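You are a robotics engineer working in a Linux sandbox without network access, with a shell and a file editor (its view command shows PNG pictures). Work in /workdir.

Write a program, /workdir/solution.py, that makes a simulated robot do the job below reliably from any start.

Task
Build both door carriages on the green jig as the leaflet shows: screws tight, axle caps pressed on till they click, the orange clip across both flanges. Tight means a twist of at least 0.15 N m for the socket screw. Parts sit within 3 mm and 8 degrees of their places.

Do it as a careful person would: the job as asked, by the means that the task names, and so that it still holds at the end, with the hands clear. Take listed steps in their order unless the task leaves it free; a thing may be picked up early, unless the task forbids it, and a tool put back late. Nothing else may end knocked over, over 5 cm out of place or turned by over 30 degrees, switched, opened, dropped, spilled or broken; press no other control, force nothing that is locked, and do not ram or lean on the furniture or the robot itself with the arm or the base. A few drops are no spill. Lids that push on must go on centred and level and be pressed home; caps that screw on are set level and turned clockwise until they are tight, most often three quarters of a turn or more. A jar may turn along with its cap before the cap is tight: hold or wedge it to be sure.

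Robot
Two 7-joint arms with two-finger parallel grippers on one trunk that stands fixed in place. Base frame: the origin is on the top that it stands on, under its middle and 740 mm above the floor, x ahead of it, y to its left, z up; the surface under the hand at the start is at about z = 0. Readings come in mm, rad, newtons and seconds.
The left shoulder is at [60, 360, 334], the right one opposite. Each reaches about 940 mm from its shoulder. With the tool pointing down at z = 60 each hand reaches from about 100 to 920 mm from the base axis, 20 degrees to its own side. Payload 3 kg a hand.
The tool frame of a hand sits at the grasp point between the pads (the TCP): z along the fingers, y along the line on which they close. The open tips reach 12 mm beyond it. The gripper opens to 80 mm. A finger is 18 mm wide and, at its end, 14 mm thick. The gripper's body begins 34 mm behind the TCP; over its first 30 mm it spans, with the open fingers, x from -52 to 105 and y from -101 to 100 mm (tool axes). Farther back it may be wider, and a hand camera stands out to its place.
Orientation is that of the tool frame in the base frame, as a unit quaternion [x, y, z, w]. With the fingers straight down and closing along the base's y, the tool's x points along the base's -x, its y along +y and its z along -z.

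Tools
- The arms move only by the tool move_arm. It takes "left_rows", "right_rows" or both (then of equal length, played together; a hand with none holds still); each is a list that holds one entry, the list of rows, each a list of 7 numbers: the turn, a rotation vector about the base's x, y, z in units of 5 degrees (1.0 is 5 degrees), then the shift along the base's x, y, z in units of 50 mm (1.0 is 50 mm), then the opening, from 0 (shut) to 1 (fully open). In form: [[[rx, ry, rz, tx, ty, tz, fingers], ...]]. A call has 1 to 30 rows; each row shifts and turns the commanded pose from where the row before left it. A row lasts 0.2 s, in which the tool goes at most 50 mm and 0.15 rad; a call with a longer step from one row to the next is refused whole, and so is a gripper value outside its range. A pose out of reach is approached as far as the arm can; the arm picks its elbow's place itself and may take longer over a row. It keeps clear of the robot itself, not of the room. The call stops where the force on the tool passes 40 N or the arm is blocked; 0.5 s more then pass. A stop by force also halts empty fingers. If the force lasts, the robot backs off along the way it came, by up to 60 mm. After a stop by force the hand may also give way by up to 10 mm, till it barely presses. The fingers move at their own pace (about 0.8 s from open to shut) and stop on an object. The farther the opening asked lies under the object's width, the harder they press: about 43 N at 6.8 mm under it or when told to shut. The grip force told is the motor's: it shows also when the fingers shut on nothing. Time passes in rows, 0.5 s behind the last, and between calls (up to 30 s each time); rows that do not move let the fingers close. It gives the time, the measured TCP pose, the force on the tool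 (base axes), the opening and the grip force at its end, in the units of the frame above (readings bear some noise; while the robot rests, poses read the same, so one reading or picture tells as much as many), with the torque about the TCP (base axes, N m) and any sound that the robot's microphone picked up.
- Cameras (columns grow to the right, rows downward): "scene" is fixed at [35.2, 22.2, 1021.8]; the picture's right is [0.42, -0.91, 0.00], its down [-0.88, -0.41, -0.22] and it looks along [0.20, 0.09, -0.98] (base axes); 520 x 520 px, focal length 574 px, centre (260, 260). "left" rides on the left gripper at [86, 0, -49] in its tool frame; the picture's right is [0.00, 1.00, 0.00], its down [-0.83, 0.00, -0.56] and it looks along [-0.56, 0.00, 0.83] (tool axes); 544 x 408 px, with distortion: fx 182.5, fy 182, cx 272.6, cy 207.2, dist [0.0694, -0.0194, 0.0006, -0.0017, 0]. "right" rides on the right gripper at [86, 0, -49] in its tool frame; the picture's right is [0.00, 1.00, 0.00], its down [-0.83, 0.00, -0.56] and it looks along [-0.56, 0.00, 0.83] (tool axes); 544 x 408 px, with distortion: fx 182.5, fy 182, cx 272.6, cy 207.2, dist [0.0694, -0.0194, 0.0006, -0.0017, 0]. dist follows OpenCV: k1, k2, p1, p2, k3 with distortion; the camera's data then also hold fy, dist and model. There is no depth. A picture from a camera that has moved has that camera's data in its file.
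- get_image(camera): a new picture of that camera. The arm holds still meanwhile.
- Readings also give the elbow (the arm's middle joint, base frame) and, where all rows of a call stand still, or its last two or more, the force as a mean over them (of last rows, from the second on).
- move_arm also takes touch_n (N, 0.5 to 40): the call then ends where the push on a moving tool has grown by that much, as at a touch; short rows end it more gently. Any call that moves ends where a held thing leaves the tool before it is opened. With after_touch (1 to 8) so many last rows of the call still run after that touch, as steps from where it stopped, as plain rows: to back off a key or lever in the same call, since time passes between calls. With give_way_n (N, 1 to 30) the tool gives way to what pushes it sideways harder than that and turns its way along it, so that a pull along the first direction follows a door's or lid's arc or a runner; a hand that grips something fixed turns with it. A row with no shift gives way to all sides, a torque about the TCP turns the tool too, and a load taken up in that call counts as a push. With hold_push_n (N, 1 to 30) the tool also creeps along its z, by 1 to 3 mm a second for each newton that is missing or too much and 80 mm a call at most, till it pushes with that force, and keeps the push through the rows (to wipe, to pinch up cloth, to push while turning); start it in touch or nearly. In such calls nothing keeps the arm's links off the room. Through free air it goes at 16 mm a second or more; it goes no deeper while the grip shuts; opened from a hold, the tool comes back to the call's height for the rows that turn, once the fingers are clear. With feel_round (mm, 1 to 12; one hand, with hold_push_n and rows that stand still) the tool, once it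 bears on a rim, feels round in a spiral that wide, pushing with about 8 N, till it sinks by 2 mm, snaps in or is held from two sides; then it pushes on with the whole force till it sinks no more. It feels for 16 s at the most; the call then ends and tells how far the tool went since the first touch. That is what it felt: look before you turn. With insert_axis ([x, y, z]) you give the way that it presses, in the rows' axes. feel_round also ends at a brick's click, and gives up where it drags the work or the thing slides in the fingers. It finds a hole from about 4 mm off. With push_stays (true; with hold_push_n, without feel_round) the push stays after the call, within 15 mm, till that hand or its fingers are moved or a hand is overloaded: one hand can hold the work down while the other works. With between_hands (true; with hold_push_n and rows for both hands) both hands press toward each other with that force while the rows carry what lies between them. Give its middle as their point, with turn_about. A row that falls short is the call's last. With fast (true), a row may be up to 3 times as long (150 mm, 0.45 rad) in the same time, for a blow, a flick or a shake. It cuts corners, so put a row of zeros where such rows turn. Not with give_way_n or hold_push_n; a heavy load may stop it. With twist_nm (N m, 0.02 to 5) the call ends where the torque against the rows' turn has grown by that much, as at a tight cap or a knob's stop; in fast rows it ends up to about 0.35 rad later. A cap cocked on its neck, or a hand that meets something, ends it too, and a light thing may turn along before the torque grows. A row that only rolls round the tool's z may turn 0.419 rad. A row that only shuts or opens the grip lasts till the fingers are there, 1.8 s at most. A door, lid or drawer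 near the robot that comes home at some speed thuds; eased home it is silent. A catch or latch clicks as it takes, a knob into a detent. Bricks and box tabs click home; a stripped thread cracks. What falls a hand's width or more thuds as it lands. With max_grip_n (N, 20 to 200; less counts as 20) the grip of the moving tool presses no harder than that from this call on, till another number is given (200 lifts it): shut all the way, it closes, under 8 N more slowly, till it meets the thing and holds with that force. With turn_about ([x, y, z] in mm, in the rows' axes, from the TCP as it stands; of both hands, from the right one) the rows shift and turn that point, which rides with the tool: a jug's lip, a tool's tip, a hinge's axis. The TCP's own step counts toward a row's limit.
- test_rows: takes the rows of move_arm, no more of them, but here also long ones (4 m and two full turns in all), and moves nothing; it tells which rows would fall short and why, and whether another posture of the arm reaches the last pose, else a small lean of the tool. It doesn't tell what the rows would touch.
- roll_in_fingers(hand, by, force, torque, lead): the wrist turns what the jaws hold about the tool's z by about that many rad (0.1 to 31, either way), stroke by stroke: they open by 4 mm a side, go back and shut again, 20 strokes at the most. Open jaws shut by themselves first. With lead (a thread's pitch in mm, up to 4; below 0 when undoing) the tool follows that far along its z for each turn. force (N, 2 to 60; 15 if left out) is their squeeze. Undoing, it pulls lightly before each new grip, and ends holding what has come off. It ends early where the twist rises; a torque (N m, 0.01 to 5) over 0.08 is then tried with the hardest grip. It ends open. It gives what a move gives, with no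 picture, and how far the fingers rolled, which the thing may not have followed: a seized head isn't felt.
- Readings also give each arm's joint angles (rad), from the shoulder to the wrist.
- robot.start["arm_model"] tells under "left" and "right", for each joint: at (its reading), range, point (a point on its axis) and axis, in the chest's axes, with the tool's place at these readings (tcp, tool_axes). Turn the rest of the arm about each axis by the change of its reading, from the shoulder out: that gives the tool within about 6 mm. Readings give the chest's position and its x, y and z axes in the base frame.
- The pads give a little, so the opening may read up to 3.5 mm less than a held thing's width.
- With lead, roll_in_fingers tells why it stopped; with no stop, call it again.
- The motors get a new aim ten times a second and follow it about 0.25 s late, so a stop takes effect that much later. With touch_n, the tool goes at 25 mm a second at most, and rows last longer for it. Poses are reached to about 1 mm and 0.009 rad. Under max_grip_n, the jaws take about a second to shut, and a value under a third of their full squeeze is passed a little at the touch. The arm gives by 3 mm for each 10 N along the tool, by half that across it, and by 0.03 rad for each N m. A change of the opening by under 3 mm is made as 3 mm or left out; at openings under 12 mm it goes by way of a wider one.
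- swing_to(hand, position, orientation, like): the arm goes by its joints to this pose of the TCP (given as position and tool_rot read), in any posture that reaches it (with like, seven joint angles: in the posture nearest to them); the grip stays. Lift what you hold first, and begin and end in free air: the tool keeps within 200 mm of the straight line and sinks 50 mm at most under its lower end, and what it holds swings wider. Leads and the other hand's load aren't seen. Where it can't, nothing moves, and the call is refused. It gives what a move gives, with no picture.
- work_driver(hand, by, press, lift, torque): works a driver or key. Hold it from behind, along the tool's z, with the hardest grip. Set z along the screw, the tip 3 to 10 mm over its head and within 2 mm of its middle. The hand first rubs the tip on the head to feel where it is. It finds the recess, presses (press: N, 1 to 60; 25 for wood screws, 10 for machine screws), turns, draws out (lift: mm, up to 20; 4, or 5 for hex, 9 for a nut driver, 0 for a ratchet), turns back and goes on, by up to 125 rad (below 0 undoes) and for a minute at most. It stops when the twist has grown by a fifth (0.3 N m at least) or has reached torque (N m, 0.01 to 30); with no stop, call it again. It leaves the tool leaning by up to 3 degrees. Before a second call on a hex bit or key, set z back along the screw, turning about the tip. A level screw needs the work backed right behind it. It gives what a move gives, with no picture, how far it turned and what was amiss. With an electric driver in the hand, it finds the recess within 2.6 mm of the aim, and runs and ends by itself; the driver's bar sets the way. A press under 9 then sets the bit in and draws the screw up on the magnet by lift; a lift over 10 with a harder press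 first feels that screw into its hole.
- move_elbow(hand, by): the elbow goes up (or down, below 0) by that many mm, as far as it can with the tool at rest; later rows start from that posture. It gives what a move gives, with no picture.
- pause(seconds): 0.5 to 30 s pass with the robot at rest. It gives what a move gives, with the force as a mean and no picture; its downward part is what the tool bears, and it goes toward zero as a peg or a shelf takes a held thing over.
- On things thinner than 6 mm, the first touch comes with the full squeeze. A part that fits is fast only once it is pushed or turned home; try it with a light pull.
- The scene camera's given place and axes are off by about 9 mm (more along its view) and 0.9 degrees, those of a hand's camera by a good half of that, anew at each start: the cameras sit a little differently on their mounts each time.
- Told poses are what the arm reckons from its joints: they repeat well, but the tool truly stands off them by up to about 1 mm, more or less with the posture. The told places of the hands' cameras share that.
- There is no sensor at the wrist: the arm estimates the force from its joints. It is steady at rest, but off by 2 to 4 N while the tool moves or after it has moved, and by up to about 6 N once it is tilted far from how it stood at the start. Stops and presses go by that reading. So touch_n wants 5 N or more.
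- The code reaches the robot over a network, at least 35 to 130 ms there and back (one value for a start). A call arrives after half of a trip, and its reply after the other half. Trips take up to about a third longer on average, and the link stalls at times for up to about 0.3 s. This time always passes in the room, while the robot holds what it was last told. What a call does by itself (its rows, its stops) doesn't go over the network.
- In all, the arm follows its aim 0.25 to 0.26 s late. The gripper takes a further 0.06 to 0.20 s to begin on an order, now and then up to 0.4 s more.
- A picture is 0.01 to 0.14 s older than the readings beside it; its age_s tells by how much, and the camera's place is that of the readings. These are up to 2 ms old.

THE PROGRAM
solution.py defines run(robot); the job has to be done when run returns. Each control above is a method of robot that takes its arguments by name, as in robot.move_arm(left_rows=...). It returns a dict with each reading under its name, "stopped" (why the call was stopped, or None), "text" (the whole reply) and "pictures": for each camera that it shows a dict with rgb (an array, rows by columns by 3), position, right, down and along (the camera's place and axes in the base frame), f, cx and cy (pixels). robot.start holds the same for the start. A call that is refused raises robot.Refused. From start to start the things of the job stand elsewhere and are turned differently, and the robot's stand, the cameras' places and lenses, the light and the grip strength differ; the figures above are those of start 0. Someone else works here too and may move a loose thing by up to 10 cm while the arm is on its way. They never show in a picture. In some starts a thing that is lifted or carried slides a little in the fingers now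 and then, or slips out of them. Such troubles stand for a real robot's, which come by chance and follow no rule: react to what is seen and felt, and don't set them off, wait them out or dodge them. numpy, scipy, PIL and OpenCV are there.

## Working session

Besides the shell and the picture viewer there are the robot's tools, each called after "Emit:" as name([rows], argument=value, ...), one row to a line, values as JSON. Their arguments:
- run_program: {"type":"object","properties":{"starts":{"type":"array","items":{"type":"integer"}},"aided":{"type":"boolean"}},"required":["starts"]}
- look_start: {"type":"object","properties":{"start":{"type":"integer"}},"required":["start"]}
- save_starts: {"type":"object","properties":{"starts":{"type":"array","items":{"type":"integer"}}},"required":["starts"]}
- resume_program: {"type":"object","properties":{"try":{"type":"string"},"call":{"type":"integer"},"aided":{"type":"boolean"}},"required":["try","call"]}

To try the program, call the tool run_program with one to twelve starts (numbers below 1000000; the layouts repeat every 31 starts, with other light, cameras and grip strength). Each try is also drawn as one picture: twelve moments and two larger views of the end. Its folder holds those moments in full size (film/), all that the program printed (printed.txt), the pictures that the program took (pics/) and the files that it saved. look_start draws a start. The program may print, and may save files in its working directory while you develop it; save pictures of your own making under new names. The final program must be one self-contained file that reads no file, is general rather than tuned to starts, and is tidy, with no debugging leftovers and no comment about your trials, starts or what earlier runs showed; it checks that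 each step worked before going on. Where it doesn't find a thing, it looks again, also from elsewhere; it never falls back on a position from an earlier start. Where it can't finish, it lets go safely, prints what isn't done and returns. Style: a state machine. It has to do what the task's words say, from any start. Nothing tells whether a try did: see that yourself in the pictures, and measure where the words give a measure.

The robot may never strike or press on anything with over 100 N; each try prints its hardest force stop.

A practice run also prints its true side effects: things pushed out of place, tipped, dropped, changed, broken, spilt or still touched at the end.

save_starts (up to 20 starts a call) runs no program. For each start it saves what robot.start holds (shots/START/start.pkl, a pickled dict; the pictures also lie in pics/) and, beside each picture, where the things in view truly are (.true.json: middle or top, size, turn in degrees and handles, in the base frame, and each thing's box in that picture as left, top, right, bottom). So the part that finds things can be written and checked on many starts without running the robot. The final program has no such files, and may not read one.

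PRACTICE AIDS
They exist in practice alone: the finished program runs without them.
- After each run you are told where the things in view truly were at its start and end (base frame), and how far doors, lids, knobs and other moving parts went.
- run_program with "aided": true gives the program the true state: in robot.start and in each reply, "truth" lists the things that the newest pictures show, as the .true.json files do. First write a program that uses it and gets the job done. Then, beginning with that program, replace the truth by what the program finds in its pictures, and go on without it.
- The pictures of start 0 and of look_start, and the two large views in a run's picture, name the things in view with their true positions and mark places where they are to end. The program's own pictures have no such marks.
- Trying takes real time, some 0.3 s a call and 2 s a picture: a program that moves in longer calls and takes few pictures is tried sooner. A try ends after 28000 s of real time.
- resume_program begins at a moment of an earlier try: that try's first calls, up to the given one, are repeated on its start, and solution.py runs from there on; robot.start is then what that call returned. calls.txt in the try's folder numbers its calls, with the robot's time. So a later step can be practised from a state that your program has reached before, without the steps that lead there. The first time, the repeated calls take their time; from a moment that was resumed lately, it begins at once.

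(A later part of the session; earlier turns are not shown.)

```bash
cd /workdir; ls; wc -l src/*.py; cat dev/build.sh; cat dev/spy.py
```

```text
dev
pics
runs
shots
solution.py
src
start0
tmp
    97 src/10_head.py
   128 src/20_shapes.py
    36 src/25_things.py
   208 src/30_camera.py
   309 src/40_sight.py
   110 src/50_chain.py
   233 src/55_room.py
   324 src/60_arm.py
   425 src/70_plan.py
   468 src/90_job.py
  2338 total
#!/bin/bash
cd /workdir; cat src/*.py > solution.py; [ "$1" = final ] || cat dev/spy.py >> solution.py; python -c "import ast;ast.parse(open('solution.py').read())" && wc -l solution.py


# ---- development spy (not part of the final program)
import pickle, time, os, sys, traceback
LOGF = open('log.txt', 'w', buffering=1); REC = []; CTX = {'state': None, 'job': None, 'truth': []}
def say(*a): print(*a, file=LOGF)
def r1(v): return np.round(np.array(v, float), 1).tolist()
NAMES = {'bracket': 'roller bracket', 'block': 'anti-jump block', 'wheel': 'door wheel', 'clip': 'pair clip', 'cap': 'axle cap', 'screw': 'socket screw', 'jig': 'jig'}
def true_of(th):
    c = [t for t in CTX['truth'] if t['name'] == NAMES.get(th.kind.name)]
    if not c: return ''
    t = min(c, key=lambda t: norm(np.array(t['centre']) - th.middle))
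    return f"TRUE d={r1(np.array(t['centre']) - th.middle)} yaw={t['yaw']} tilt={t['tilt']}"
_call = Link.call
def call(s, control, **k):
    t = time.time()
    try: r = _call(s, control, **k)
    except Blocked as e: say('      REFUSED', e); raise
    if control == 'get_image': CTX['img'] = r; return r
    if control == 'test_rows':
        CTX['n'] = CTX.get('n', 0) + 1; say(f"      #{CTX['n']} test", r['text'][:400].replace('\n', ' | ')); return r
    side = k.get('hand') or ('left' if 'left_rows' in k else 'right'); rows = k.get(side + '_rows', [[]])[0]
    o = {a: b for a, b in k.items() if not a.endswith('_rows') and a not in ('hand', 'like', 'orientation', 'position', 'insert_axis')}
    extra = [l[:150] for l in r['text'].split('\n') if not l.startswith(('left', 'right', 'chest', 'clock', 'stops so', 'hardest press'))]
    CTX['n'] = CTX.get('n', 0) + 1
    say(f"      #{CTX['n']} {r['clock']:.1f} {control[:5]} {side[0]} n={len(rows)} {o or ''} at {r[side + '_position']} F{r[side + '_wrist_force']} op {r[side + '_opening']} {CTX['state'] == 'TIGHTEN' and 'T%s g%s' % (r[side + '_wrist_torque'], r[side + '_finger_force']) or ''} {extra or ''}")
    CTX['text'] = r['text']
    return r
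Link.call = call
def look(s):
    o = s.link.call('get_image', camera=s.side); CTX['truth'] = o.get('truth', []); CTX['n'] = CTX.get('n', 0) + 1
    others = np.vstack([arm.balls(arm.joints) for arm in s.room.arms if arm is not s])
    v = View(s.camera, o['pictures'][s.side], s.told, s.opening, others); j = CTX['job']
    REC.append(dict(n=CTX['n'], state=CTX['state'], side=s.side, told=s.told, opening=s.opening, others=others, truth=CTX['truth'], pic={a: b for a, b in o['pictures'][s.side].items() if a != 'rgb'},
        png=cv2.imencode('.png', np.asarray(o['pictures'][s.side]['rgb']))[1], place=j.place and j.place.name, load=s.load and (s.load.kind.name, s.load.pose.copy()), joints=[a.joints for a in j.arms],
        loose=[(t.kind.name, t.pose.copy(), t.doubt, t.checked, t.astray) for t in j.room.loose], fitted=[(p.name, p.part.pose.copy()) for p in j.places if p.part], jig=j.room.jig and j.room.jig.pose.copy()))
    say(f"      #{CTX['n']} look {s.side[0]} [{len(REC) - 1}]")
    return v
Arm.look = look
_refit = Room.refit
def refit(s, thing, view, play, *a, **k):
    seen = _refit(s, thing, view, play, *a, **k); nm = [n for n, v in globals().items() if v is play]
    say(f"    refit {thing.kind.name} {nm} moved {r1(seen.thing.middle - thing.middle)} turn {r1(np.degrees(turn_between(thing.pose, seen.thing.pose)))} sup {seen.support:.2f} out {seen.outline:.2f} shown {seen.shown:.2f} -> {r1(seen.thing.middle)} {heading(seen.thing.pose):.1f}", true_of(seen.thing))
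    return seen
Room.refit = refit
_locate = locate
def locate(kind, *a):
    seen = _locate(kind, *a); t = seen.thing
    say(f"    locate {kind.name} {r1(t.middle)} tilt {np.degrees(np.arccos(t.pose[2, 2].clip(-1, 1))):.0f} out {seen.outline:.2f} sup {seen.support:.2f} shown {seen.shown:.2f}", true_of(t)); return seen
_step = Job.step
def step(s, state):
    CTX['state'], CTX['job'] = state.name, s; t = time.process_time(); old = s.trouble
    say(f"== {state.name} {s.place and s.place.name} #{CTX.get('n', 0)}")
    new = _step(s, state)
    if s.trouble is not old and not isinstance(s.trouble, Trouble): print(''.join(traceback.format_exception(s.trouble))[-600:])
    if s.trouble is not old: say('  !! TROUBLE', s.trouble); CTX.setdefault('troubles', []).append(f"#{CTX['n']} {state.name} {s.place and s.place.kind.name}: {str(s.trouble)[:70]}")
    if state is State.SURVEY: say('  loose', [(t.kind.name, r1(t.middle), round(float(t.doubt), 1)) for t in s.room.loose], 'missing', {k.name: n for k, n in s.missing().items()})
    if state is State.CHOOSE and new in (State.APPROACH, State.SHOVE):
        g = s.grip; say(f"  grip {g.thing.kind.name} {r1(g.thing.middle)} {g.arm.side} direct={s.direct} yaw {heading(g.pose @ frame(pitch=180)):.0f} tilt {np.degrees(np.arcsin(g.pose[2, 0])):.0f} shove {g.shove is not None and r1(g.shove)} astray {g.thing.astray is not None} at {r1(g.local[:3, 3])} w {g.width} op {g.opening} cost {g.cost:.1f} cpu {time.process_time() - t:.1f}")
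    CTX.setdefault('count', Counter())[state.name] += 1
    return new
Job.step = step
_run = run
def run(robot):
    t = time.time()
    try: _run(robot)
    except Exception: say(traceback.format_exc()); print(traceback.format_exc()[-700:])
    j = CTX['job']
    pickle.dump(dict(rec=REC, start={k: v for k, v in robot.start.items() if k != 'pictures'}, cams={a.side: a.camera.__dict__ for a in j.arms}, fixtures=[(t.kind.name, t.pose) for t in j.room.fixtures]), open('rec.pkl', 'wb'))
    c = CTX.get('count', Counter())
    print(f"clock {j.link.readings['clock']:.0f} real {time.time() - t:.0f} cpu {time.process_time():.0f} calls {CTX['n']} stage {c['STAGE']} search {c['SEARCH']} inspect {c['INSPECT']} shove {c['SHOVE']} approach {c['APPROACH']}")
    for x in CTX.get('troubles', [])[:8]: print(x)
def restore(robot, name, n):
    """a Job as it stood at the look numbered n of an earlier run"""
    d = pickle.load(open(f'/workdir/runs/{name}/rec.pkl', 'rb')); r = [x for x in d['rec'] if x['n'] <= n][-1]
    nxt = [x for x in d['rec'] if x['n'] > n and x['state'] != 'SURVEY']
    if r['state'] in ('SURVEY', 'CHECK', 'TIGHTEN'): r = dict(nxt[0], side=r['side'], load=None)
    for k in ('arm_model',): robot.start[k] = d['start'][k]
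    KINDS = {k.name: k for k in (BRACKET, BLOCK, SCREW, WHEEL, CAP, CLIP, JIG, TABS, KEY, HOLDER, LEAFLET, STAND, WALL)}
    j = Job(robot); room = j.room; CTX['job'] = j; CTX['n'] = n
    for a in j.arms:
        a.camera.__dict__.update(d['cams'][a.side])
        if a.side == r['side']: j.arm = room.working = a
    room.fixtures = [Thing(KINDS[k], P) for k, P in d['fixtures']]; room.jig = Thing(JIG, r['jig']); room.loose = [Thing(KINDS[k[0]], *k[1:]) for k in r['loose']]
    j.places = lay_out(room.jig)
    for p in j.places:
        if p.name in dict(r['fitted']):
            p.part = Thing(p.kind, dict(r['fitted'])[p.name]); room.fitted.append(p.part); p.done = p.kind is not SCREW or p.part.pose[2, 3] < 20
    j.place = next((p for p in j.places if not p.done), None)
    return j
def drive(j, state, until=lambda j, s: False):
    while state is not State.END and not until(j, state): state = j.step(state)
    return state
```

```bash
cd /workdir; cat src/90_job.py
```

```text
# --------------------------------------------------------------------------------------- state machine

TOUR = [                        # x, y, z, yaw and tilt of the right tool for the survey; the left one mirrors them
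    (270, -560, 190, -45, 25), (380, -590, 200, -20, 0), (420, -380, 200, 0, 0), (330, -290, 190, 15, 25),
    (400, -200, 140, -50, 5), (400, -80, 200, 0, 0), (360, -60, 135, 170, 0), (330, -110, 130, 85, 0),
    (160, -100, 190, 65, 25), (290, 50, 180, 110, 20)]
SETTLED = np.array([1.5, 1.5, 0.01, 1e-4, 1e-4, 0.015])    # play of a thing whose place is known well
GRIPPED = np.array([1.0, 0.3, 0.01, 1e-4, 1e-4, 0.01])     # play of a part on the table between shut fingers
STEADY = np.array([0.2, 0.2, 0.2, 0.002, 0.002, 0.003])    # play of a carried part
SLID = np.array([0.2, 0.2, 5.0, 0.002, 0.002, 0.003])      # the same if it has slid down in the fingers
TWIST = 0.23                    # N m to which a screw is turned
LEAST_TWIST = 0.17              # N m that will do where the fingers slip before that
THREAD = 4.0                    # how far a screw sinks until it is tight
MOST_SETBACKS = 14              # for one place


class State(Enum):
    SURVEY = auto()             # calibrate the cameras and find everything
    CHOOSE = auto()             # decide which part to take next, and how
    SEARCH = auto()             # look for a part that is missing
    INSPECT = auto()            # find out how a part lies that has turned up
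    SHOVE = auto()              # push a part out of a corner
    APPROACH = auto()           # go above the part and look at it closely
    PICK = auto()               # take it
    STAGE = auto()              # lay it down where it can be taken in a better grip
    CARRY = auto()              # bring it above its place
    FIT = auto()                # lower it by touch and let go
    PRESS = auto()              # push a cap home that was let go before it clicked
    CHECK = auto()              # see that it sits in its place
    TIGHTEN = auto()            # turn a screw till it is tight
    REVIEW = auto()             # look over the finished work
    RECOVER = auto()            # get clear after trouble
    FINISH = auto()             # take the hands away and report
    END = auto()


def is_near(thing, seat):
    """Whether a located part is at a seat, for all that its turn about its own axis may not show."""
    turn = gap(thing.pose, seat)[1] if thing.kind.period else np.degrees(np.arccos(min(thing.pose[2, 2], 1)))
    return norm(thing.middle - carry(seat, thing.kind.middle)) < 3 and min(turn, abs(turn - thing.kind.period)) < 8


class Job:
    """Each state has a method of its name, which gives the next state or raises Trouble."""

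    def __init__(self, robot):
        self.link, self.room = Link(robot), Room()
        self.arms = [Arm(self.link, self.room, side) for side in ('right', 'left')]
        self.planner = Planner(self.room)
        self.places, self.place = [], None
        self.grip, self.direct, self.turn = None, False, 0.0
        self.views = {arm: [] for arm in self.arms}
        self.vetted = set()                     # loose parts that are known to stay within reach
        self.setbacks, self.trouble = Counter(), None
        self.sweeps = 0
        self.clicks = 0                         # heard before the present part was taken

    def step(self, state):
        try:
            return getattr(self, state.name.lower())()
        except (Trouble, ArithmeticError, LookupError, ValueError, cv2.error) as trouble:
            self.trouble = trouble
            if self.grip:
                self.grip.thing.checked = False
            self.setbacks[self.place] += 1
            return State.FINISH if self.setbacks[self.place] > MOST_SETBACKS else State.RECOVER

    def use(self, arm):
        for self.arm in sorted(self.arms, key=lambda other: other is arm):
            if self.arm is not arm:
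                self.arm.park()
        self.room.working = arm

    def survey(self):
        for self.arm in self.arms:
            x, _, z = self.arm.pose[:3, 3]
            if x > 435:
                self.arm.line(shifted(self.arm.pose, [430 - x, 0, max(310 - z, 0)]), 40)
        stray = 25 * self.setbacks[None]
        for arm in self.arms:
            self.use(arm)
            self.views[arm] = []
            for x, y, z, yaw, tilt in TOUR:
                try:
                    arm.travel(tool_frame(x, y * arm.sign, z + stray / 2, yaw * arm.sign + stray, tilt), opening=80)
                except Blocked:
                    continue
                self.views[arm].append(arm.look())
            if len(self.views[arm]) < 5:
                raise Trouble(f'the {arm.side} camera could not be shown around')
            arm.camera.calibrate(self.views[arm])
        views = [view for arm in self.arms for view in self.views.pop(arm)]
        if not self.room.learn_fixtures(views) and (self.room.jig is None or not self.setbacks[None]):
            raise Trouble('the jig, the leaflet or the key was not found')
        while views:
            self.room.observe(views.pop(0))
        for thing in self.room.loose:
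            thing.checked = True
        self.places = lay_out(self.room.jig)
        return State.CHOOSE

    def missing(self):
        """Kinds of which fewer parts are known than are still needed."""
        needed = Counter(place.kind for place in self.places if not place.part)
        return needed - Counter(thing.kind for thing in self.room.loose)

    def choose(self):
        self.place, self.grip = next((place for place in self.places if not place.done), None), None
        if self.place is None:
            return State.REVIEW
        if self.place.part:
            return State.TIGHTEN
        if not all(thing.checked for thing in self.room.loose):
            return State.INSPECT
        parts = [thing for thing in self.room.loose if thing.kind is self.place.kind]
        if not self.missing():
            self.room.traces, self.sweeps = [], 0
        elif self.room.traces or not parts or not self.sweeps:
            return State.SEARCH
        for thing in [thing for thing in self.room.loose if thing not in self.vetted]:
            on_jig = thing.middle[2] > 15 and self.room.jig.distance(thing.skin).min() < 25
            if on_jig or thing.astray is not None or self.planner.will_be_stranded(thing, self.places):
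                self.grip, self.direct = self.planner.fetch([thing], self.place_for(thing.kind))
                self.direct &= thing.kind is self.place.kind
                if self.grip:
                    break
            self.vetted.add(thing)
        else:
            self.grip, self.direct = self.planner.fetch(parts, self.place)
        if self.grip is None:
            for thing in parts:
                thing.checked = False
            raise Trouble(f'no way to take a {self.place.kind.name}')
        return State.APPROACH if self.grip.shove is None else State.SHOVE

    def place_for(self, kind):
        places = [place for place in self.places if place.kind is kind]
        return next((place for place in places if not place.part), places[-1])

    def search(self):
        room = self.room
        if not room.traces:
            self.sweeps += 1
            if self.sweeps > 3:
                self.trouble = Trouble(f'no {self.place.kind.name} was found')
                return State.FINISH
            shift, room.mirages = (0, 45, -45)[self.sweeps - 1], []
            room.traces = [np.array([x + shift, y, 0.0]) for y in range(-660, 661, 165) for x in (90, 280, 470)]
        spot = min(room.traces, key=lambda trace: norm(trace - self.arm.pose[:3, 3]))
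        room.traces = [trace for trace in room.traces if norm(trace - spot) > 30]
        if view := self.look_at(spot, 240):
            room.observe(view)
            for kind in self.missing():
                room.find_clue(view, kind)
        return State.CHOOSE

    def look_at(self, point, distance, unlike=()):
        """A picture of a point by the arm that gets there best; None if neither does."""
        vantage = self.planner.vantage(point, distance, unlike)
        if vantage is None:
            return None
        arm, pose, posture = vantage
        self.use(arm)
        with self.planner.trying(pose):
            arm.travel(pose, posture, opening=80)
        return arm.look()

    def inspect(self):
        room, place, views = self.room, self.place, []
        clue = next(thing for thing in room.loose if not thing.checked)
        while len(views) < 3 and (view := self.look_at(clue.middle, 130 + 0.6 * clue.kind.radius, views)):
            views.append(view)
        room.loose.remove(clue)
        seen = views and locate(clue.kind, [room.sight(view, clue.kind) for view in views], clue.middle, room.things)
        if not (seen and seen.sound):
            room.mirages.append(clue)
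            room.traces.append(clue.middle * [1, 1, 0])
            return State.CHOOSE
        thing = settled(seen.thing)
        if thing.kind is place.kind and is_near(thing, place.seat):
            return self.accept(thing) if thing.kind is not CAP or self.clicked else State.PRESS
        room.loose.append(thing)
        return State.CHOOSE

    def shove(self):
        grip, start = self.grip, self.grip.pose
        self.use(grip.arm)
        with self.planner.trying(grip.hover):
            self.arm.travel(grip.hover, grip.posture, opening=0)
            self.arm.feel(start, 9)
            if gap(self.arm.pose, start)[0] > 2.5:
                raise Trouble(f'the fingers met something beside the {grip.thing.kind.name}')
            self.arm.feel(shifted(start, grip.shove), 9)
        self.setbacks[self.place] += 1
        grip.thing.pose = shifted(grip.thing.pose, 0.8 * (self.arm.pose - start)[:3, 3])
        grip.thing.checked = False
        self.arm.line(shifted(self.arm.pose, -4 * unit(grip.shove)))
        self.arm.withdraw(40)
        return State.CHOOSE

    def approach(self):
        grip, thing, planned = self.grip, self.grip.thing, self.grip.pose
        self.use(grip.arm)
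        with self.planner.trying(grip.hover):
            self.arm.travel(grip.hover, grip.posture, grip.opening)
            view = self.arm.look()
            shown = thing in self.room.observe(view)
            if thing not in self.room.loose:
                return State.CHOOSE
            seen = self.room.refit(thing, view, ON_TOP, rough=(6, 3) if thing.astray is None else ())
            if not (shown or seen.outline > 0.45 and seen.support > 0.3 or thing.astray is not None and seen.support > 0.15):
                raise Trouble(f'the {thing.kind.name} is not where it was')
        thing.pose = seen.thing.pose
        distance, angle = gap(planned, grip.pose)
        if distance > 3 or angle > 6:
            self.setbacks[self.place] += 0.5
            self.vetted.discard(thing)
            return State.CHOOSE
        return State.PICK

    def pick(self):
        arm, grip, goal, kind = self.arm, self.grip, self.grip.pose, self.grip.thing.kind
        with self.planner.trying(grip.hover):
            arm.settle(backed_off(goal, 24))
            arm.feel(goal, 9)
            if gap(arm.pose, goal)[0] > 2.5:
                raise Trouble(f'the fingers met something on their way to the {kind.name}')
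            arm.grip(0)
            if not max(grip.width - 4, 1.5) < arm.opening < grip.width + (1.5 if self.direct else 5):
                raise Trouble(f'the fingers did not close on the {kind.name}')
        across = arm.pose[:3, 1]
        lying = shifted(goal @ grip.held, across * (across @ (arm.pose - goal)[:3, 3]))
        self.room.loose.remove(grip.thing)
        level = np.c_[np.cross(across, UP), across, UP]
        seen = self.room.refit(Thing(kind, lying), arm.look(), GRIPPED, axes=level)
        arm.load = Thing(kind, inverse(arm.pose) @ (seen.thing.pose if seen.support > 0.3 else lying))
        self.clicks = self.link.clicks
        arm.withdraw(22)
        return State.CARRY if self.direct else State.STAGE

    def measure_load(self, view):
        """Updates how the part sits in the fingers."""
        held = Thing(self.arm.load.kind, view.tool @ self.arm.load.pose)
        steady, slid = self.room.refit(held, view, STEADY), self.room.refit(held, view, SLID, rough=(10, 6, 3))
        if slid.support > max(steady.support + 0.08, 0.25) and gap(slid.thing.pose, held.pose)[0] > 1.3:
            self.arm.load.pose = inverse(view.tool) @ slid.thing.pose

    def stage(self):
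        arm, grip = self.arm, self.grip
        self.setbacks[self.place] += 0.5
        self.measure_load(arm.look())
        pose, posture, lying = self.planner.lay_down(grip, self.place_for(arm.load.kind))
        with self.planner.trying(pose):
            arm.travel(backed_off(pose, 25), posture)
        arm.line(backed_off(pose, 12))
        arm.feel(pose, 6, step=2)
        lying.doubt, lying.checked = 3, grip.thing.checked and grip.thing.astray is None
        self.room.loose.append(lying)
        arm.grip(loosened(grip.width) + 6)
        arm.withdraw(40)
        return State.CHOOSE

    def over_seat(self, height):
        """The tool pose that holds the part so far above its seat."""
        return shifted(self.place.seat @ frame(yaw=self.turn) @ inverse(self.arm.load.pose), height * UP)

    def above_seat(self):
        """How far the part still is above its seat."""
        return (self.arm.pose - self.over_seat(0))[2, 3]

    def line_up(self):
        """Measures the part and what is to carry it in one picture, and sets the one right over the other."""
        view = self.arm.look()
        self.measure_load(view)
        for carrier in {carrier for carrier, _ in self.place.anchors}:
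            seen = self.room.refit(carrier.part, view, SETTLED)
            if seen.support > 0.3:
                carrier.part.pose = seen.thing.pose
        self.arm.settle(self.over_seat(self.place.entry + 4), 12)

    def carry(self):
        arm = self.arm
        cost, self.turn, posture = self.planner.seating(arm, arm.load, self.grip.width, self.place, -2)
        if not np.isfinite(cost):
            return State.STAGE
        with self.planner.trying(self.over_seat(self.place.hover)):
            arm.travel(self.over_seat(self.place.hover), posture)
        self.line_up()
        return State.FIT

    def fit(self):
        arm, place = self.arm, self.place
        try:
            self.line_up()
            if place.kind is CAP:
                self.snap_on()
            else:
                self.set_down()
            arm.grip(loosened(self.grip.width))
        except Dropped:
            arm.grip(loosened(self.grip.width))
        arm.withdraw(40, 10)
        return State.CHECK

    def lower(self, height, force, step):
        self.arm.feel(shifted(self.arm.pose, (height - self.above_seat()) * UP), force, step)

    @property
    def clicked(self):
        return self.link.clicks > self.clicks

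    def set_down(self):
        place = self.place
        for _ in range(2):
            self.lower(place.drop - 1, 7, 2)
            if self.above_seat() < place.drop + 3:
                break
            self.arm.feel_round(4, 8)
        if self.above_seat() > place.drop + 3:
            raise Trouble(f'the {place.name} did not go down')
        if place.kind is CLIP:
            self.lower(-4, 12, 1)

    def snap_on(self):
        self.lower(0, 7, 2)
        if not self.clicked:
            self.arm.feel_round(4, 25)
        if not self.clicked and self.above_seat() < 3:
            self.lower(-7, 28, 1)
        if not self.clicked:
            raise Trouble(f'the {self.place.name} did not click')

    def press(self):
        arm, pose, posture = self.planner.thumb(self.place.seat @ frame(z=11.7))
        self.use(arm)
        arm.travel(shifted(pose, 35 * UP), posture, opening=13)
        arm.grip(0)
        arm.settle(shifted(pose, 12 * UP))
        arm.feel(shifted(pose, -8 * UP), 30, 1.5)
        arm.withdraw(40)
        arm.grip(40)
        if not self.clicked:
            self.room.traces.append(self.place.seat[:3, 3])
            raise Trouble(f'the {self.place.name} did not click')
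        return State.CHECK

    def seated(self, thing, view):
        """The thing as the view shows it if it sits at that pose, else None."""
        seen = self.room.refit(thing, view, SETTLED)
        return seen.thing if seen.support > 0.2 and gap(seen.thing.pose, thing.pose)[0] < 2.8 else None

    def confirm(self, thing):
        """Like seated, by a look from where the hand is and, if need be, by one from another side."""
        view = self.arm.look()
        found = self.seated(thing, view)
        if not found and (view := self.look_at(thing.middle, 130, [view])):
            found = self.seated(thing, view)
        return found

    def check(self):
        place = self.place
        if place.kind is CAP and not self.clicked and self.confirm(Thing(CAP, shifted(place.seat, 2 * UP))):
            return State.PRESS
        part = self.confirm(Thing(place.kind, place.seat)) if place.kind is not CAP or self.clicked else None
        if not part:
            self.room.traces.append(place.seat[:3, 3])
            raise Trouble(f'the {place.name} does not sit in its place')
        return self.accept(part)

    def accept(self, part):
        self.place.part, self.place.done = part, part.kind is not SCREW
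        self.room.fitted.append(part)
        return State.CHOOSE

    def tighten(self):
        place, block = self.place, self.place.anchors[0][0].part
        arm, pose, posture = self.planner.wrench(place.seat, block.pose)
        self.use(arm)
        with self.planner.trying(shifted(pose, 35 * UP)):
            arm.travel(shifted(pose, 35 * UP), posture, opening=19)
            if not place.turned:
                seen = self.room.refit(place.part, arm.look(), SETTLED)
                place.part.pose = seen.thing.pose if seen.support > 0.3 else place.seat
            pose[:2, 3] = place.part.pose[:2, 3]
            self.wind(pose @ frame(yaw=-STROKE / 2))
            arm.line(shifted(arm.pose, 35 * UP), rests=1)
            if place.turned < 720 and not self.has_sunk(place.part):
                raise Trouble(f'the {place.name} jams')
        place.part.pose, place.done = shifted(place.part.pose, -THREAD * UP), True
        return State.CHOOSE

    def wind(self, start):
        """Turns the screw clockwise, stroke by stroke, until three strokes in a row end at the full twist."""
        arm, stops = self.arm, 0
        arm.settle(shifted(start, 14 * UP))
        arm.feel(start, 9)
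        for stroke in range(34):
            if gap(arm.pose, start)[0] > 2.5:
                raise Trouble('the fingers did not get down around the screw')
            arm.grip(0)
            if not 9 < arm.opening < 14:
                raise Trouble('the fingers did not close on the screw')
            stops = stops + 1 if arm.roll(STROKE, twist_nm=TWIST if stroke < 24 else LEAST_TWIST) else 0
            arm.grip(19)
            turned = np.degrees(turn_between(start, arm.pose) @ start[:3, 2])
            self.place.turned += turned
            if stops == 3:
                return
            arm.roll(-turned)
            if gap(arm.pose, start)[0] > 1:
                arm.line(start)
        raise Trouble(f'the {self.place.name} did not get tight')

    def has_sunk(self, screw):
        """Whether a look shows the screw drawn down by its thread rather than standing on it."""
        view = self.arm.look()
        standing, sunk = (self.room.refit(Thing(SCREW, shifted(screw.pose, -depth * UP)), view, STEADY)
                          for depth in (0, THREAD))
        return sunk.support > standing.support

    def review(self):
        doubtful, views = self.places, {carriage: [] for carriage in self.places[:2]}
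        for carriage in self.places[:2] * 2:
            if doubtful and (view := self.look_at(carriage.part.middle, 150, views[carriage])):
                views[carriage].append(view)
                doubtful = [place for place in doubtful if not self.seated(place.part, view)]
        if not doubtful:
            return State.FINISH
        for place in doubtful:
            place.done = False
        self.trouble = Trouble('not seen in place at the end')
        if any(place.kind not in (CAP, CLIP) for place in doubtful):
            return State.FINISH
        for place in doubtful:
            self.room.fitted.remove(place.part)
            self.room.traces.append(place.part.middle)
            place.part = None
        raise self.trouble

    def recover(self):
        arm = self.arm
        if not arm.load and arm.order == 0:
            arm.grip(max(arm.opening + 7, 20))
        if arm.pose[2, 3] < 90:
            with suppress(Blocked):
                arm.withdraw(50)
        if not self.places:
            return State.SURVEY
        return State.STAGE if arm.load else State.CHOOSE

    def finish(self):
        undone = [place.name for place in self.places if not place.done] if self.places else ['everything']
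        print(f'Not done: {", ".join(undone)} ({self.trouble}).' if undone else 'Both carriages are built.')
        with suppress(Trouble):
            if self.recover() is State.STAGE:
                self.stage()
        for arm in sorted(self.arms, key=lambda arm: arm is not self.arm):
            with suppress(Trouble):
                arm.park()
        return State.END


def run(robot):
    job, state = Job(robot), State.SURVEY
    while state is not State.END:
        state = job.step(state)
```

```bash
cd /workdir; cat src/10_head.py src/25_things.py src/60_arm.py
```

```text
"""Builds two sliding-door carriages on the green jig with a two-armed robot.

A state machine surveys the table with the hand cameras and then works through the leaflet: brackets,
blocks, screws, wheels, caps, clip.  Each part is looked at, picked, measured in the fingers, fitted by
touch and checked.  Lengths are in mm, forces in N, and poses are 4 x 4 matrices in the base frame.
"""
import itertools
from collections import Counter
from contextlib import contextmanager, suppress
from dataclasses import dataclass
from enum import Enum, auto
from functools import cached_property

import cv2
import numpy as np
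from scipy.ndimage import binary_fill_holes, maximum_filter1d
from scipy.optimize import least_squares
from scipy.spatial.transform import Rotation

cv2.setNumThreads(1)

UP = np.array([0.0, 0.0, 1.0])
LEVEL = np.eye(4)


class Trouble(Exception):
    """A step did not go as planned; the state machine looks again and retries."""


# ---------------------------------------------------------------------------------------------- frames

def frame(x=0.0, y=0.0, z=0.0, yaw=0.0, pitch=0.0, roll=0.0):
    """Pose from a position and angles in degrees about z, then the new y, then the new x."""
    a, b, c = np.radians([yaw, pitch, roll])
    ca, sa, cb, sb, cc, sc = np.cos(a), np.sin(a), np.cos(b), np.sin(b), np.cos(c), np.sin(c)
    return np.array([[ca * cb, ca * sb * sc - sa * cc, ca * sb * cc + sa * sc, x],
                     [sa * cb, sa * sb * sc + ca * cc, sa * sb * cc - ca * sc, y],
                     [-sb, cb * sc, cb * cc, z],
                     [0.0, 0.0, 0.0, 1.0]])


def tool_frame(x, y, z, yaw=0.0, tilt=0.0):
    """Tool pose with the fingers down; the camera looks toward yaw, and a positive tilt raises it."""
    return frame(x, y, z, yaw, 180.0 + tilt)


def rigid(position, rotation):
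    pose = np.eye(4)
    pose[:3, :3], pose[:3, 3] = rotation, position
    return pose


def inverse(pose):
    return rigid(-pose[:3, :3].T @ pose[:3, 3], pose[:3, :3].T)


def carry(pose, points):
    """Points given in the frame (or the stack of frames) pose, in the frame that pose is given in."""
    return np.asarray(points, float) @ np.swapaxes(pose[..., :3, :3], -1, -2) + (
        pose[:3, 3] if pose.ndim == 2 else pose[:, None, :3, 3])


def shifted(pose, by):
    moved = pose.copy()
    moved[..., :3, 3] += by
    return moved


def turn_between(start, goal):
    """Rotation vector, in base axes, that takes the one orientation to the other."""
    return Rotation.from_matrix(goal[..., :3, :3] @ np.swapaxes(start[..., :3, :3], -1, -2)).as_rotvec()


def gap(a, b):
    """Distance in mm and angle in degrees between two poses."""
    return norm(a[:3, 3] - b[:3, 3]), np.degrees(norm(turn_between(a, b)))


def between(start, goal, step, turn):
    """Poses on the straight way to goal, at most step mm and turn rad apart."""
    shift, spin = goal[:3, 3] - start[:3, 3], turn_between(start, goal)
    count = max(1, int(np.ceil(max(norm(shift) / step, norm(spin) / turn))))
    return [rigid(start[:3, 3] + shift * s, Rotation.from_rotvec(spin * s).as_matrix() @ start[:3, :3])
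            for s in np.arange(1, count + 1) / count]


def heading(pose):
    return np.degrees(np.arctan2(pose[1, 0], pose[0, 0]))


def norm(vectors):
    return np.linalg.norm(vectors, axis=-1)


def unit(vectors):
    return vectors / np.maximum(norm(vectors), 1e-9)[..., None]


# ---------------------------------------------------------------------------------------------- things

BOTH = (-1, 1)
BRACKET = Kind('bracket', [Box((-56, -29.5, 0), (56, 33.5, 4)), Box((-56, -33.5, 0), (56, -29.5, 26)),
                           Cylinder(0, 15.5, 2.2, 4, 10)]
               + [Cylinder(37 * side, 15.5, 7, 4, 6) for side in BOTH]
               + [Cylinder(37 * side, 15.5, 4, 6, 25.3) for side in BOTH]
               + [Box((12.5 * side - 1, -18.5, 4), (12.5 * side + 1, -6.5, 8)) for side in BOTH],
               [(-40, -14.5, 3.3, 4), (40, -14.5, 3.3, 4), (0, -6.5, 4, 4)], 'grey')
BLOCK = Kind('block', [Box((-10.7, -25.1, 0.3), (10.7, 17.7, 13.7)), Box((-10.7, 17.7, 0.3), (10.7, 25.1, 21.7))],
             [(0, -13.5, 4.5, 14), (0, 8.5, 3, 14)], 'blue')
SCREW = Kind('screw', [Cylinder(0, 0, 3.5, 0, 18), Cylinder(0, 0, 6.4, 18, 26)], [], 'black', 0,
             rest=frame(z=2.9, pitch=79))
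WHEEL = Kind('wheel', [Cylinder(0, 0, 16.8, 0, 2.6), Cylinder(0, 0, 13, 2.6, 10), Cylinder(0, 0, 16.8, 10, 11.6)],
             [(0, 0, 8.5, 11.6), (0, 0, 3.9, 11.6)], 'grey', 0)
CAP = Kind('cap', [Cylinder(0, 0, 7.8, 0, 10.2)], [(0, 0, 6.6, 11.7)], 'red', 0,
           hollow=[Cylinder(0, 0, radius, 0, 0).rim(0)[0] for radius in (1.5, 6)])
CLIP = Kind('clip', [Box((-44.8, -6.8, 0), (44.8, 6.8, 17.7))], [], 'orange', 180,
            hollow=[[(x, y * side, 0) for x in range(-36, 37, 8) for side in BOTH] for y in (0.7, 4.8)])
PARTS = (BRACKET, BLOCK, CLIP, WHEEL, CAP, SCREW)

JIG = Kind('jig', [Box((-149.7, -52.2, 0), (149.7, 52.2, 17.6))]
           + [Cylinder(x, -13.5, 2.4, 17.6, 26.8) for x in (-115, -35, 35, 115)], [], 'green', 180)
TABS = Kind('jig tabs', [Box((150, -12, 0), (174, 12, 5)), Box((-174, -12, 0), (-150, 12, 5))])
KEY = Kind('key', [Box((-10.2, -35, 81.6), (10.2, 35, 100.6))], [], 'red', 180, margin=4)
HOLDER = Kind('key holder', [Box((-125, -35, 0), (25, 35, 32)), Cylinder(0, 0, 3, 32, 82)], [], 'wood', margin=1)
LEAFLET = Kind('leaflet', [Box((0, -210, 0), (4, 210, 297))], [], 'paper', margin=6)
LEAN = frame(pitch=27)
STAND = Kind('leaflet stand', [Box((5, -205, 0), (193, 205, 6)), Box((50, -190, 0), (150, 190, 100))], margin=3)
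WALL = Kind('back wall', [Box((195, -900, 0), (240, 900, 230))], margin=10)

POST = Kind('post', [Cylinder(0, 0, 50, 0, 90), Box((-125, -26, 88), (82, 26, 118))], margin=3)
MAST = Kind('mast', [Cylinder(0, 0, 25, 0, 950)], margin=14)
FOOT = Kind('arm base', [Cylinder(0, 0, 74, 0, 120), Box((-155, -96, 0), (-5, 96, 90)), Cylinder(0, 0, 60, 0, 300)],
            margin=22)

# ---------------------------------------------------------------------------------------------- motion

STILL = (0.0,) * 6
LANES = np.arange(-6, 7) * 22.0                 # how far a carried part may pass beside the straight way
LEVELS = (20, 32, 44, 54, 62, 75, 95, 120, 150)             # how high it may pass over the table


class Blocked(Trouble):
    """The arm did not get where it was sent."""


class Dropped(Trouble):
    """The part left the fingers."""


def cheapest_lanes(costs):
    """For each stage the lane of the cheapest way through a grid of costs, from the middle lane back to it."""
    count = costs.shape[1]
    change = np.abs(np.arange(count)[:, None] - np.arange(count))
    lengths = np.where(change <= 1, np.hypot(change, 1), 1e9)
    totals, choices = np.where(np.arange(count) == count // 2, 0, np.inf), []
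    for before, after in zip(costs, costs[1:]):
        options = totals + lengths * (before + after[:, None])
        totals, choices = options.min(1), [options.argmin(1), *choices]
    lanes = [count // 2]
    for choice in choices:
        lanes.insert(0, choice[lanes[0]])
    return lanes


class Link:
    """Calls the robot and keeps its latest readings."""

    def __init__(self, robot):
        self.robot, self.readings = robot, robot.start
        self.clicks = 0                         # how many have been heard so far

    def call(self, control, **arguments):
        try:
            reply = getattr(self.robot, control)(**arguments)
        except self.robot.Refused as refusal:
            raise Blocked(f'{control} was refused: {refusal}') from None
        heard = reply['text'].partition('heard:')[2]
        self.clicks += 'snap' in heard or 'click' in heard
        if control in ('move_arm', 'swing_to'):
            self.readings = reply
        return reply


class Arm:
    """Moves one arm: straight short moves, and travel along planned ways."""

    def __init__(self, link, room, side):
        start = link.robot.start
        self.link, self.room, self.side = link, room, side
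        self.sign = 1 if side == 'right' else -1
        self.chain = Chain(start['arm_model'][side], np.array(start['chest position']), self.sign)
        self.foot = Thing(FOOT, frame(*self.chain.shoulder[:2]))
        self.camera = Camera()
        self.order = float(np.clip(self.opening, 0, 80))       # the opening that the fingers are told to keep
        self.load = None                                       # the carried part, in the tool frame
        self.berth = tool_frame(*self.chain.shoulder[:2] + [185, -295 * self.sign], 270, -58 * self.sign)
        self.parking = self.chain.solve(self.berth[None])[0][0]
        room.arms.append(self)

    def reading(self, name):
        return np.array(self.link.readings[f'{self.side}_{name}'], float)

    @property
    def told(self):
        return rigid(self.reading('position'), Rotation.from_quat(self.reading('tool_rot')).as_matrix())

    @property
    def pose(self):
        return shifted(self.told @ self.camera.fingers, self.camera.lag + self.camera.shift)

    def as_told(self, pose):
        return shifted(pose, -self.camera.lag - self.camera.shift) @ inverse(self.camera.fingers)

    @property
    def joints(self):
        return self.reading('joint angles')

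    @property
    def opening(self):
        return float(self.reading('opening'))

    def look(self):
        picture = self.link.call('get_image', camera=self.side)['pictures'][self.side]
        others = np.vstack([arm.balls(arm.joints) for arm in self.room.arms if arm is not self])
        return View(self.camera, picture, self.told, self.opening, others)

    def balls(self, joints):
        pose, limbs = self.chain.limbs(joints[None])
        hand = np.array([(0, y, z, 48) for y in (-62, 0, 62) for z in (-30, -90)] + [(80, 0, -60, 35)]
                        + ball_row((0, 0, -140), (0, 0, -240), 55, 3), float)
        return np.vstack([limbs[0], np.c_[carry(pose[0], hand[:, :3]), hand[:, 3]]])

    def clearance(self, joints, opening=None, skip=()):
        return self.room.clearance(self, joints, self.opening if opening is None else opening, self.load, skip)

    def rows(self, steps):
        """The argument that gives this hand a row for each step (turn in rad, shift in mm)."""
        rows = [[*np.degrees(step[:3]) / 5, *step[3:] / 50, self.order / 80] for step in np.array(steps, float)]
        return {f'{self.side}_rows': [np.array(rows).tolist()]}

    def steps(self, poses):
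        stops = np.array([self.told, *map(self.as_told, poses)])
        return np.c_[turn_between(stops[:-1], stops[1:]), np.diff(stops[:, :3, 3], axis=0)]

    def play(self, steps, **options):
        """One call that makes the steps; gives the reason if it stopped."""
        reply = self.link.call('move_arm', **self.rows(steps), **options)
        self.check_load()
        return reply['stopped']

    def send(self, poses, rests=0, **options):
        """One call that leads the tool from where it is through the poses."""
        return self.play([*self.steps(poses), *[STILL] * rests], **options)

    def reaches(self, pose):
        """Whether the robot itself knows a posture for the pose that is clear of its body."""
        return 'no clear posture' not in self.link.call('test_rows', **self.rows(self.steps([pose])))['text']

    def check_load(self):
        if self.load and self.opening < 1.5:
            self.load = None
            self.room.traces.append(self.pose[:3, 3] * [1, 1, 0])
            raise Dropped('the part left the fingers')

    def move(self, poses, rests=0):
        """Follows the poses through free air."""
        for first in range(0, len(poses), 28):
            batch = poses[first:first + 28]
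            stopped = self.send(batch, rests if first + 28 >= len(poses) else 0)
            if not stopped and 4 < gap(self.pose, batch[-1])[0] < 12:
                stopped = self.send(between(self.pose, batch[-1], 12, 0.12), 1)
            distance, angle = gap(self.pose, batch[-1])
            if stopped or distance > 4 or angle > 3:
                raise Blocked(stopped or f'the {self.side} arm fell short')

    def line(self, goal, step=20.0, rests=0):
        self.move(between(self.pose, goal, step, 0.12), rests)

    def withdraw(self, by, step=14.0):
        """Draws the tool back from the work; if the usual way is barred, along the fingers or straight up."""
        start = self.pose
        for goal in backed_off(start, by), start @ frame(z=-by), shifted(start, by * UP):
            with suppress(Blocked):
                return self.line(goal, step, rests=1)
        raise Blocked(f'the {self.side} hand could not draw back')

    def settle(self, goal, step=20.0):
        """A straight move that is repeated until the tool stands well over the goal."""
        for _ in range(3):
            self.line(goal, step, rests=1)
            if norm((self.pose - goal)[:2, 3]) < 0.45:
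                return

    def feel(self, goal, force=7.0, step=4.0):
        """Goes toward the goal until something pushes back with that force, and leaves no push on it."""
        poses, way = between(self.pose, goal, step, 0.1), unit((goal - self.pose)[:3, 3])
        if not any(self.send(poses[first:first + 30], touch_n=force) for first in range(0, len(poses), 30)):
            lag = (goal - self.pose)[:3, 3] @ way
            if 1.5 < lag < 15:
                self.play([(0, 0, 0, *-lag * way)])

    def feel_round(self, reach, force):
        """Presses the part down on a rim and circles until it sinks in."""
        self.play([STILL] * 3, hold_push_n=force, feel_round=reach, insert_axis=[0, 0, -1])

    def roll(self, degrees, **options):
        """Turns the tool about its own z, which is clockwise from above; tells whether it was stopped."""
        count = int(abs(degrees) // 20) + 1
        return bool(self.play([[*self.told[:3, 2] * np.radians(degrees) / count, 0, 0, 0]] * count, **options))

    def grip(self, opening):
        self.order = float(np.clip(opening, 0, 80))
        if opening > 0:
            self.load = None
        self.play([STILL])

    def swing(self, pose, posture):
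        """Goes to a near pose by the joints, which puts the elbow right; close to things it rises for that."""
        room = self.clearance(np.linspace(self.joints, posture, 9))
        rise = 30 * UP * (pose[2, 3] < 50 or room.min() < min(room[0], room[-1], 8) - 3)
        if rise.any():
            self.line(shifted(self.pose, rise))
        told = self.as_told(shifted(pose, rise))
        reply = self.link.call('swing_to', hand=self.side, position=told[:3, 3].tolist(), like=posture.tolist(),
                               orientation=Rotation.from_matrix(told[:3, :3]).as_quat().tolist())
        self.check_load()
        if reply['stopped']:
            raise Blocked(reply['stopped'])
        if rise.any():
            self.line(pose)

    def stretch(self, start, end, step):
        """Postures between two others, near enough together to be rows of one call."""
        poses = self.chain.forward(np.linspace(start, end, 13))[0]
        most = max(norm(np.diff(poses[:, :3, 3], axis=0)).max() / step,
                   norm(turn_between(poses[:-1], poses[1:])).max() / 0.125, np.abs(end - start).max() / 12 / 0.2)
        return np.linspace(start, end, max(1, int(np.ceil(12 * most))) + 1)[1:]

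    def detours(self, start, end):
        """Lists of postures to pass on the way, the plainest first."""
        yield []
        ends = np.array([start, end])
        poses = self.chain.forward(ends)[0]
        outward = unit((poses[:, :3, 3] - self.chain.shoulder) * [1, 1, 0])
        for height, out in ((25, 0), (60, 15), (110, 30), (110, -60), (190, 40), (190, -90)):
            raised, fine = self.chain.solve(shifted(poses, height * UP + out * outward), ends)
            if fine.any():
                yield list(raised[fine])
        random = np.random.default_rng(0)
        for count in range(150):
            vias = ends + random.normal(size=(2, 7)) * [0.35, 0.3, 0, 0.3, 0.3, 0.35, 0.6] - [0, 0.25, 0, 0, 0, 0, 0]
            vias = np.clip(vias, self.chain.low + 0.2, self.chain.high - [0.2, 0.2, 0.2, 0.06, 0.2, 0.2, 0.2])
            yield [vias.mean(0)] if count % 3 == 0 else list(vias)

    def lattice(self, goal, end):
        """Tool poses, by stage and lane, that would rest the carried part on the table on its way to the goal."""
        start, middle = self.pose, self.load.middle
        sweep = self.chain.forward(np.linspace(self.joints, end, 12))[0]
        yaw = np.diff(np.unwrap(np.arctan2(sweep[:, 1, 1], sweep[:, 0, 1]))).sum()
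        lean = turn_between(start, frame(yaw=-np.degrees(yaw)) @ goal)
        way = (carry(goal, middle) - carry(start, middle)) * [1, 1, 0]
        shares = np.linspace(0, 1, int(max(norm(way) / 22, abs(yaw) / 0.24, norm(lean) / 0.12)) + 3)[:, None]
        turns = (Rotation.from_rotvec(shares * yaw * UP) * Rotation.from_rotvec(shares * lean)).as_matrix() @ start[:3, :3]
        places = carry(start, middle) + shares * way - turns @ middle
        places[:, 2] = -(turns[:, 2] @ self.load.skin.T).min(1)
        poses = np.array([[rigid(place + lane * np.cross(UP, unit(way)), turn) for lane in LANES]
                          for place, turn in zip(places, turns)])
        return poses, np.repeat((self.joints + shares * (end - self.joints))[:, None], len(LANES), 1)

    def low_way(self, goal, end, opening):
        """Postures that carry a part level, low and mostly over bare table, where a slip does least harm; or None."""
        poses, seeds = self.lattice(goal, end)
        below = carry(poses.reshape(-1, 4, 4), self.load.middle[None]).reshape(*poses.shape[:2], 3) * [1, 1, 0] + 4 * UP
        clutter = np.min([thing.distance(below) for thing in self.room.things], 0) < self.load.kind.radius + 8
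        costs, heights, pending = np.full(clutter.shape, np.inf), np.zeros(clutter.shape), np.ones_like(clutter)
        for level in LEVELS:
            if pending.any():
                postures, fine = self.chain.solve(shifted(poses[pending], level * UP), seeds[pending], seeds[pending, 2])
                room = np.where(fine, self.clearance(postures, opening), -FAR)
                cost = 1 + (level / 40) ** 2 + 3 * clutter[pending] + np.maximum(11 - room, 0) ** 2
                cost += 40 * np.maximum(postures[:, 3] - self.chain.high[3] + 0.15, 0)
                heights[pending] = np.where(cost < costs[pending], level, heights[pending])
                costs[pending] = np.minimum(cost, costs[pending])
                pending[pending] = room < 11
        lanes = cheapest_lanes(costs)
        stops, heights, seeds = (grid[np.arange(len(lanes)), lanes] for grid in (poses, heights, seeds))
        heights[[0, -1]] = np.maximum(heights[[0, -1]], [self.pose[2, 3], goal[2, 3]] - stops[[0, -1], 2, 3])
        heights = maximum_filter1d(heights, 3)
        stops = [self.pose, *shifted(stops, heights[:, None] * UP), goal]
        legs = [between(a, b, 32, 0.125) for a, b in zip(stops, stops[1:])]
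        seeds = np.repeat(np.vstack([seeds, end]), [len(leg) for leg in legs], 0)
        path, fine = self.chain.solve(np.concatenate(legs), seeds, seeds[:, 2])
        room = self.clearance(path, opening)
        smooth = np.abs(np.diff(np.vstack([self.joints, path]), axis=0)).max() < 0.4
        return path if fine.all() and smooth and room.min() >= min(room[0] - 1, room[-1] - 1, 4) else None

    def route(self, end, opening, step):
        """Postures that lead to the end posture and keep well clear of the room."""
        start, best = self.joints, (-np.inf, None)
        ends = self.clearance(np.array([start, end]), opening)
        for count, vias in enumerate(self.detours(start, end)):
            stops = [start, *vias, end]
            path = np.vstack([self.stretch(a, b, step) for a, b in zip(stops, stops[1:])])
            dense = np.vstack([path, (path + np.vstack([start, path[:-1]])) / 2])
            away = norm((dense[:, None] - [start, end]) * [1, 1, 0.5, 1, 0.4, 0.6, 0.3])
            wanted = np.minimum(12, (np.minimum(ends, 12) - 1 + 30 * away).min(1))
            spare = (self.clearance(dense, opening) - wanted).min()
            if spare >= 0:
                return path
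            best = max(best, (spare - 0.01 * len(path), path), key=lambda entry: entry[0])
            if count > 30 and best[0] > -7:
                break
        if best[0] < -9:
            raise Blocked(f'no clear way for the {self.side} arm')
        return best[1]

    def strays(self, postures, planned):
        """How far the elbow is from its planned place; huge where a joint is at its end."""
        elbows = self.chain.forward(np.vstack([postures, planned]))[1][:, 3]
        inside = ((postures > self.chain.low + 0.01) & (postures < self.chain.high - 0.01)).all(1)
        twisted = np.abs(postures - planned)[:, [2, 4]].max(1) > 1.1
        return np.where(inside & ~twisted, norm(elbows[:len(postures)] - elbows[len(postures):]), np.inf)

    def travel(self, goal, posture=None, opening=None):
        """Goes to the goal by a planned way, putting the elbow back wherever the robot would let it drift."""
        if posture is None:
            (posture,), (fine,) = self.chain.solve(goal[None])
            if not fine:
                raise Blocked(f'out of reach of the {self.side} arm')
        if opening is not None:
            self.order = float(opening)
        width = max(self.opening, self.order)
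        path = self.low_way(goal, posture, width) if self.load else None
        if path is None:
            path = self.route(posture, width, 26.0 if self.load else 42.0)
        poses = self.chain.forward(path)[0]
        poses[-1] = goal
        done = 0
        while done < len(path):
            postures = self.chain.track(self.joints, poses[done:])
            floor = np.minimum(self.clearance(path[done:], width), 5) - 2
            fine = (self.strays(postures, path[done:]) < 110) & (self.clearance(postures, width) >= floor)
            count = len(fine) if fine.all() else int(np.argmin(fine))
            self.move(poses[done:done + count], rests=int(fine.all()))
            done += count
            if done < len(path):
                self.swing(poses[done], path[done])
                done += 1
        if self.strays(self.joints[None], posture[None])[0] > 60:
            self.swing(goal, posture)
        if abs(self.opening - self.order) > 3 and self.order > 0:
            self.grip(self.order)

    def park(self):
        if gap(self.pose, self.berth)[0] > 10:
            self.room.working = None
            self.travel(self.berth)
```

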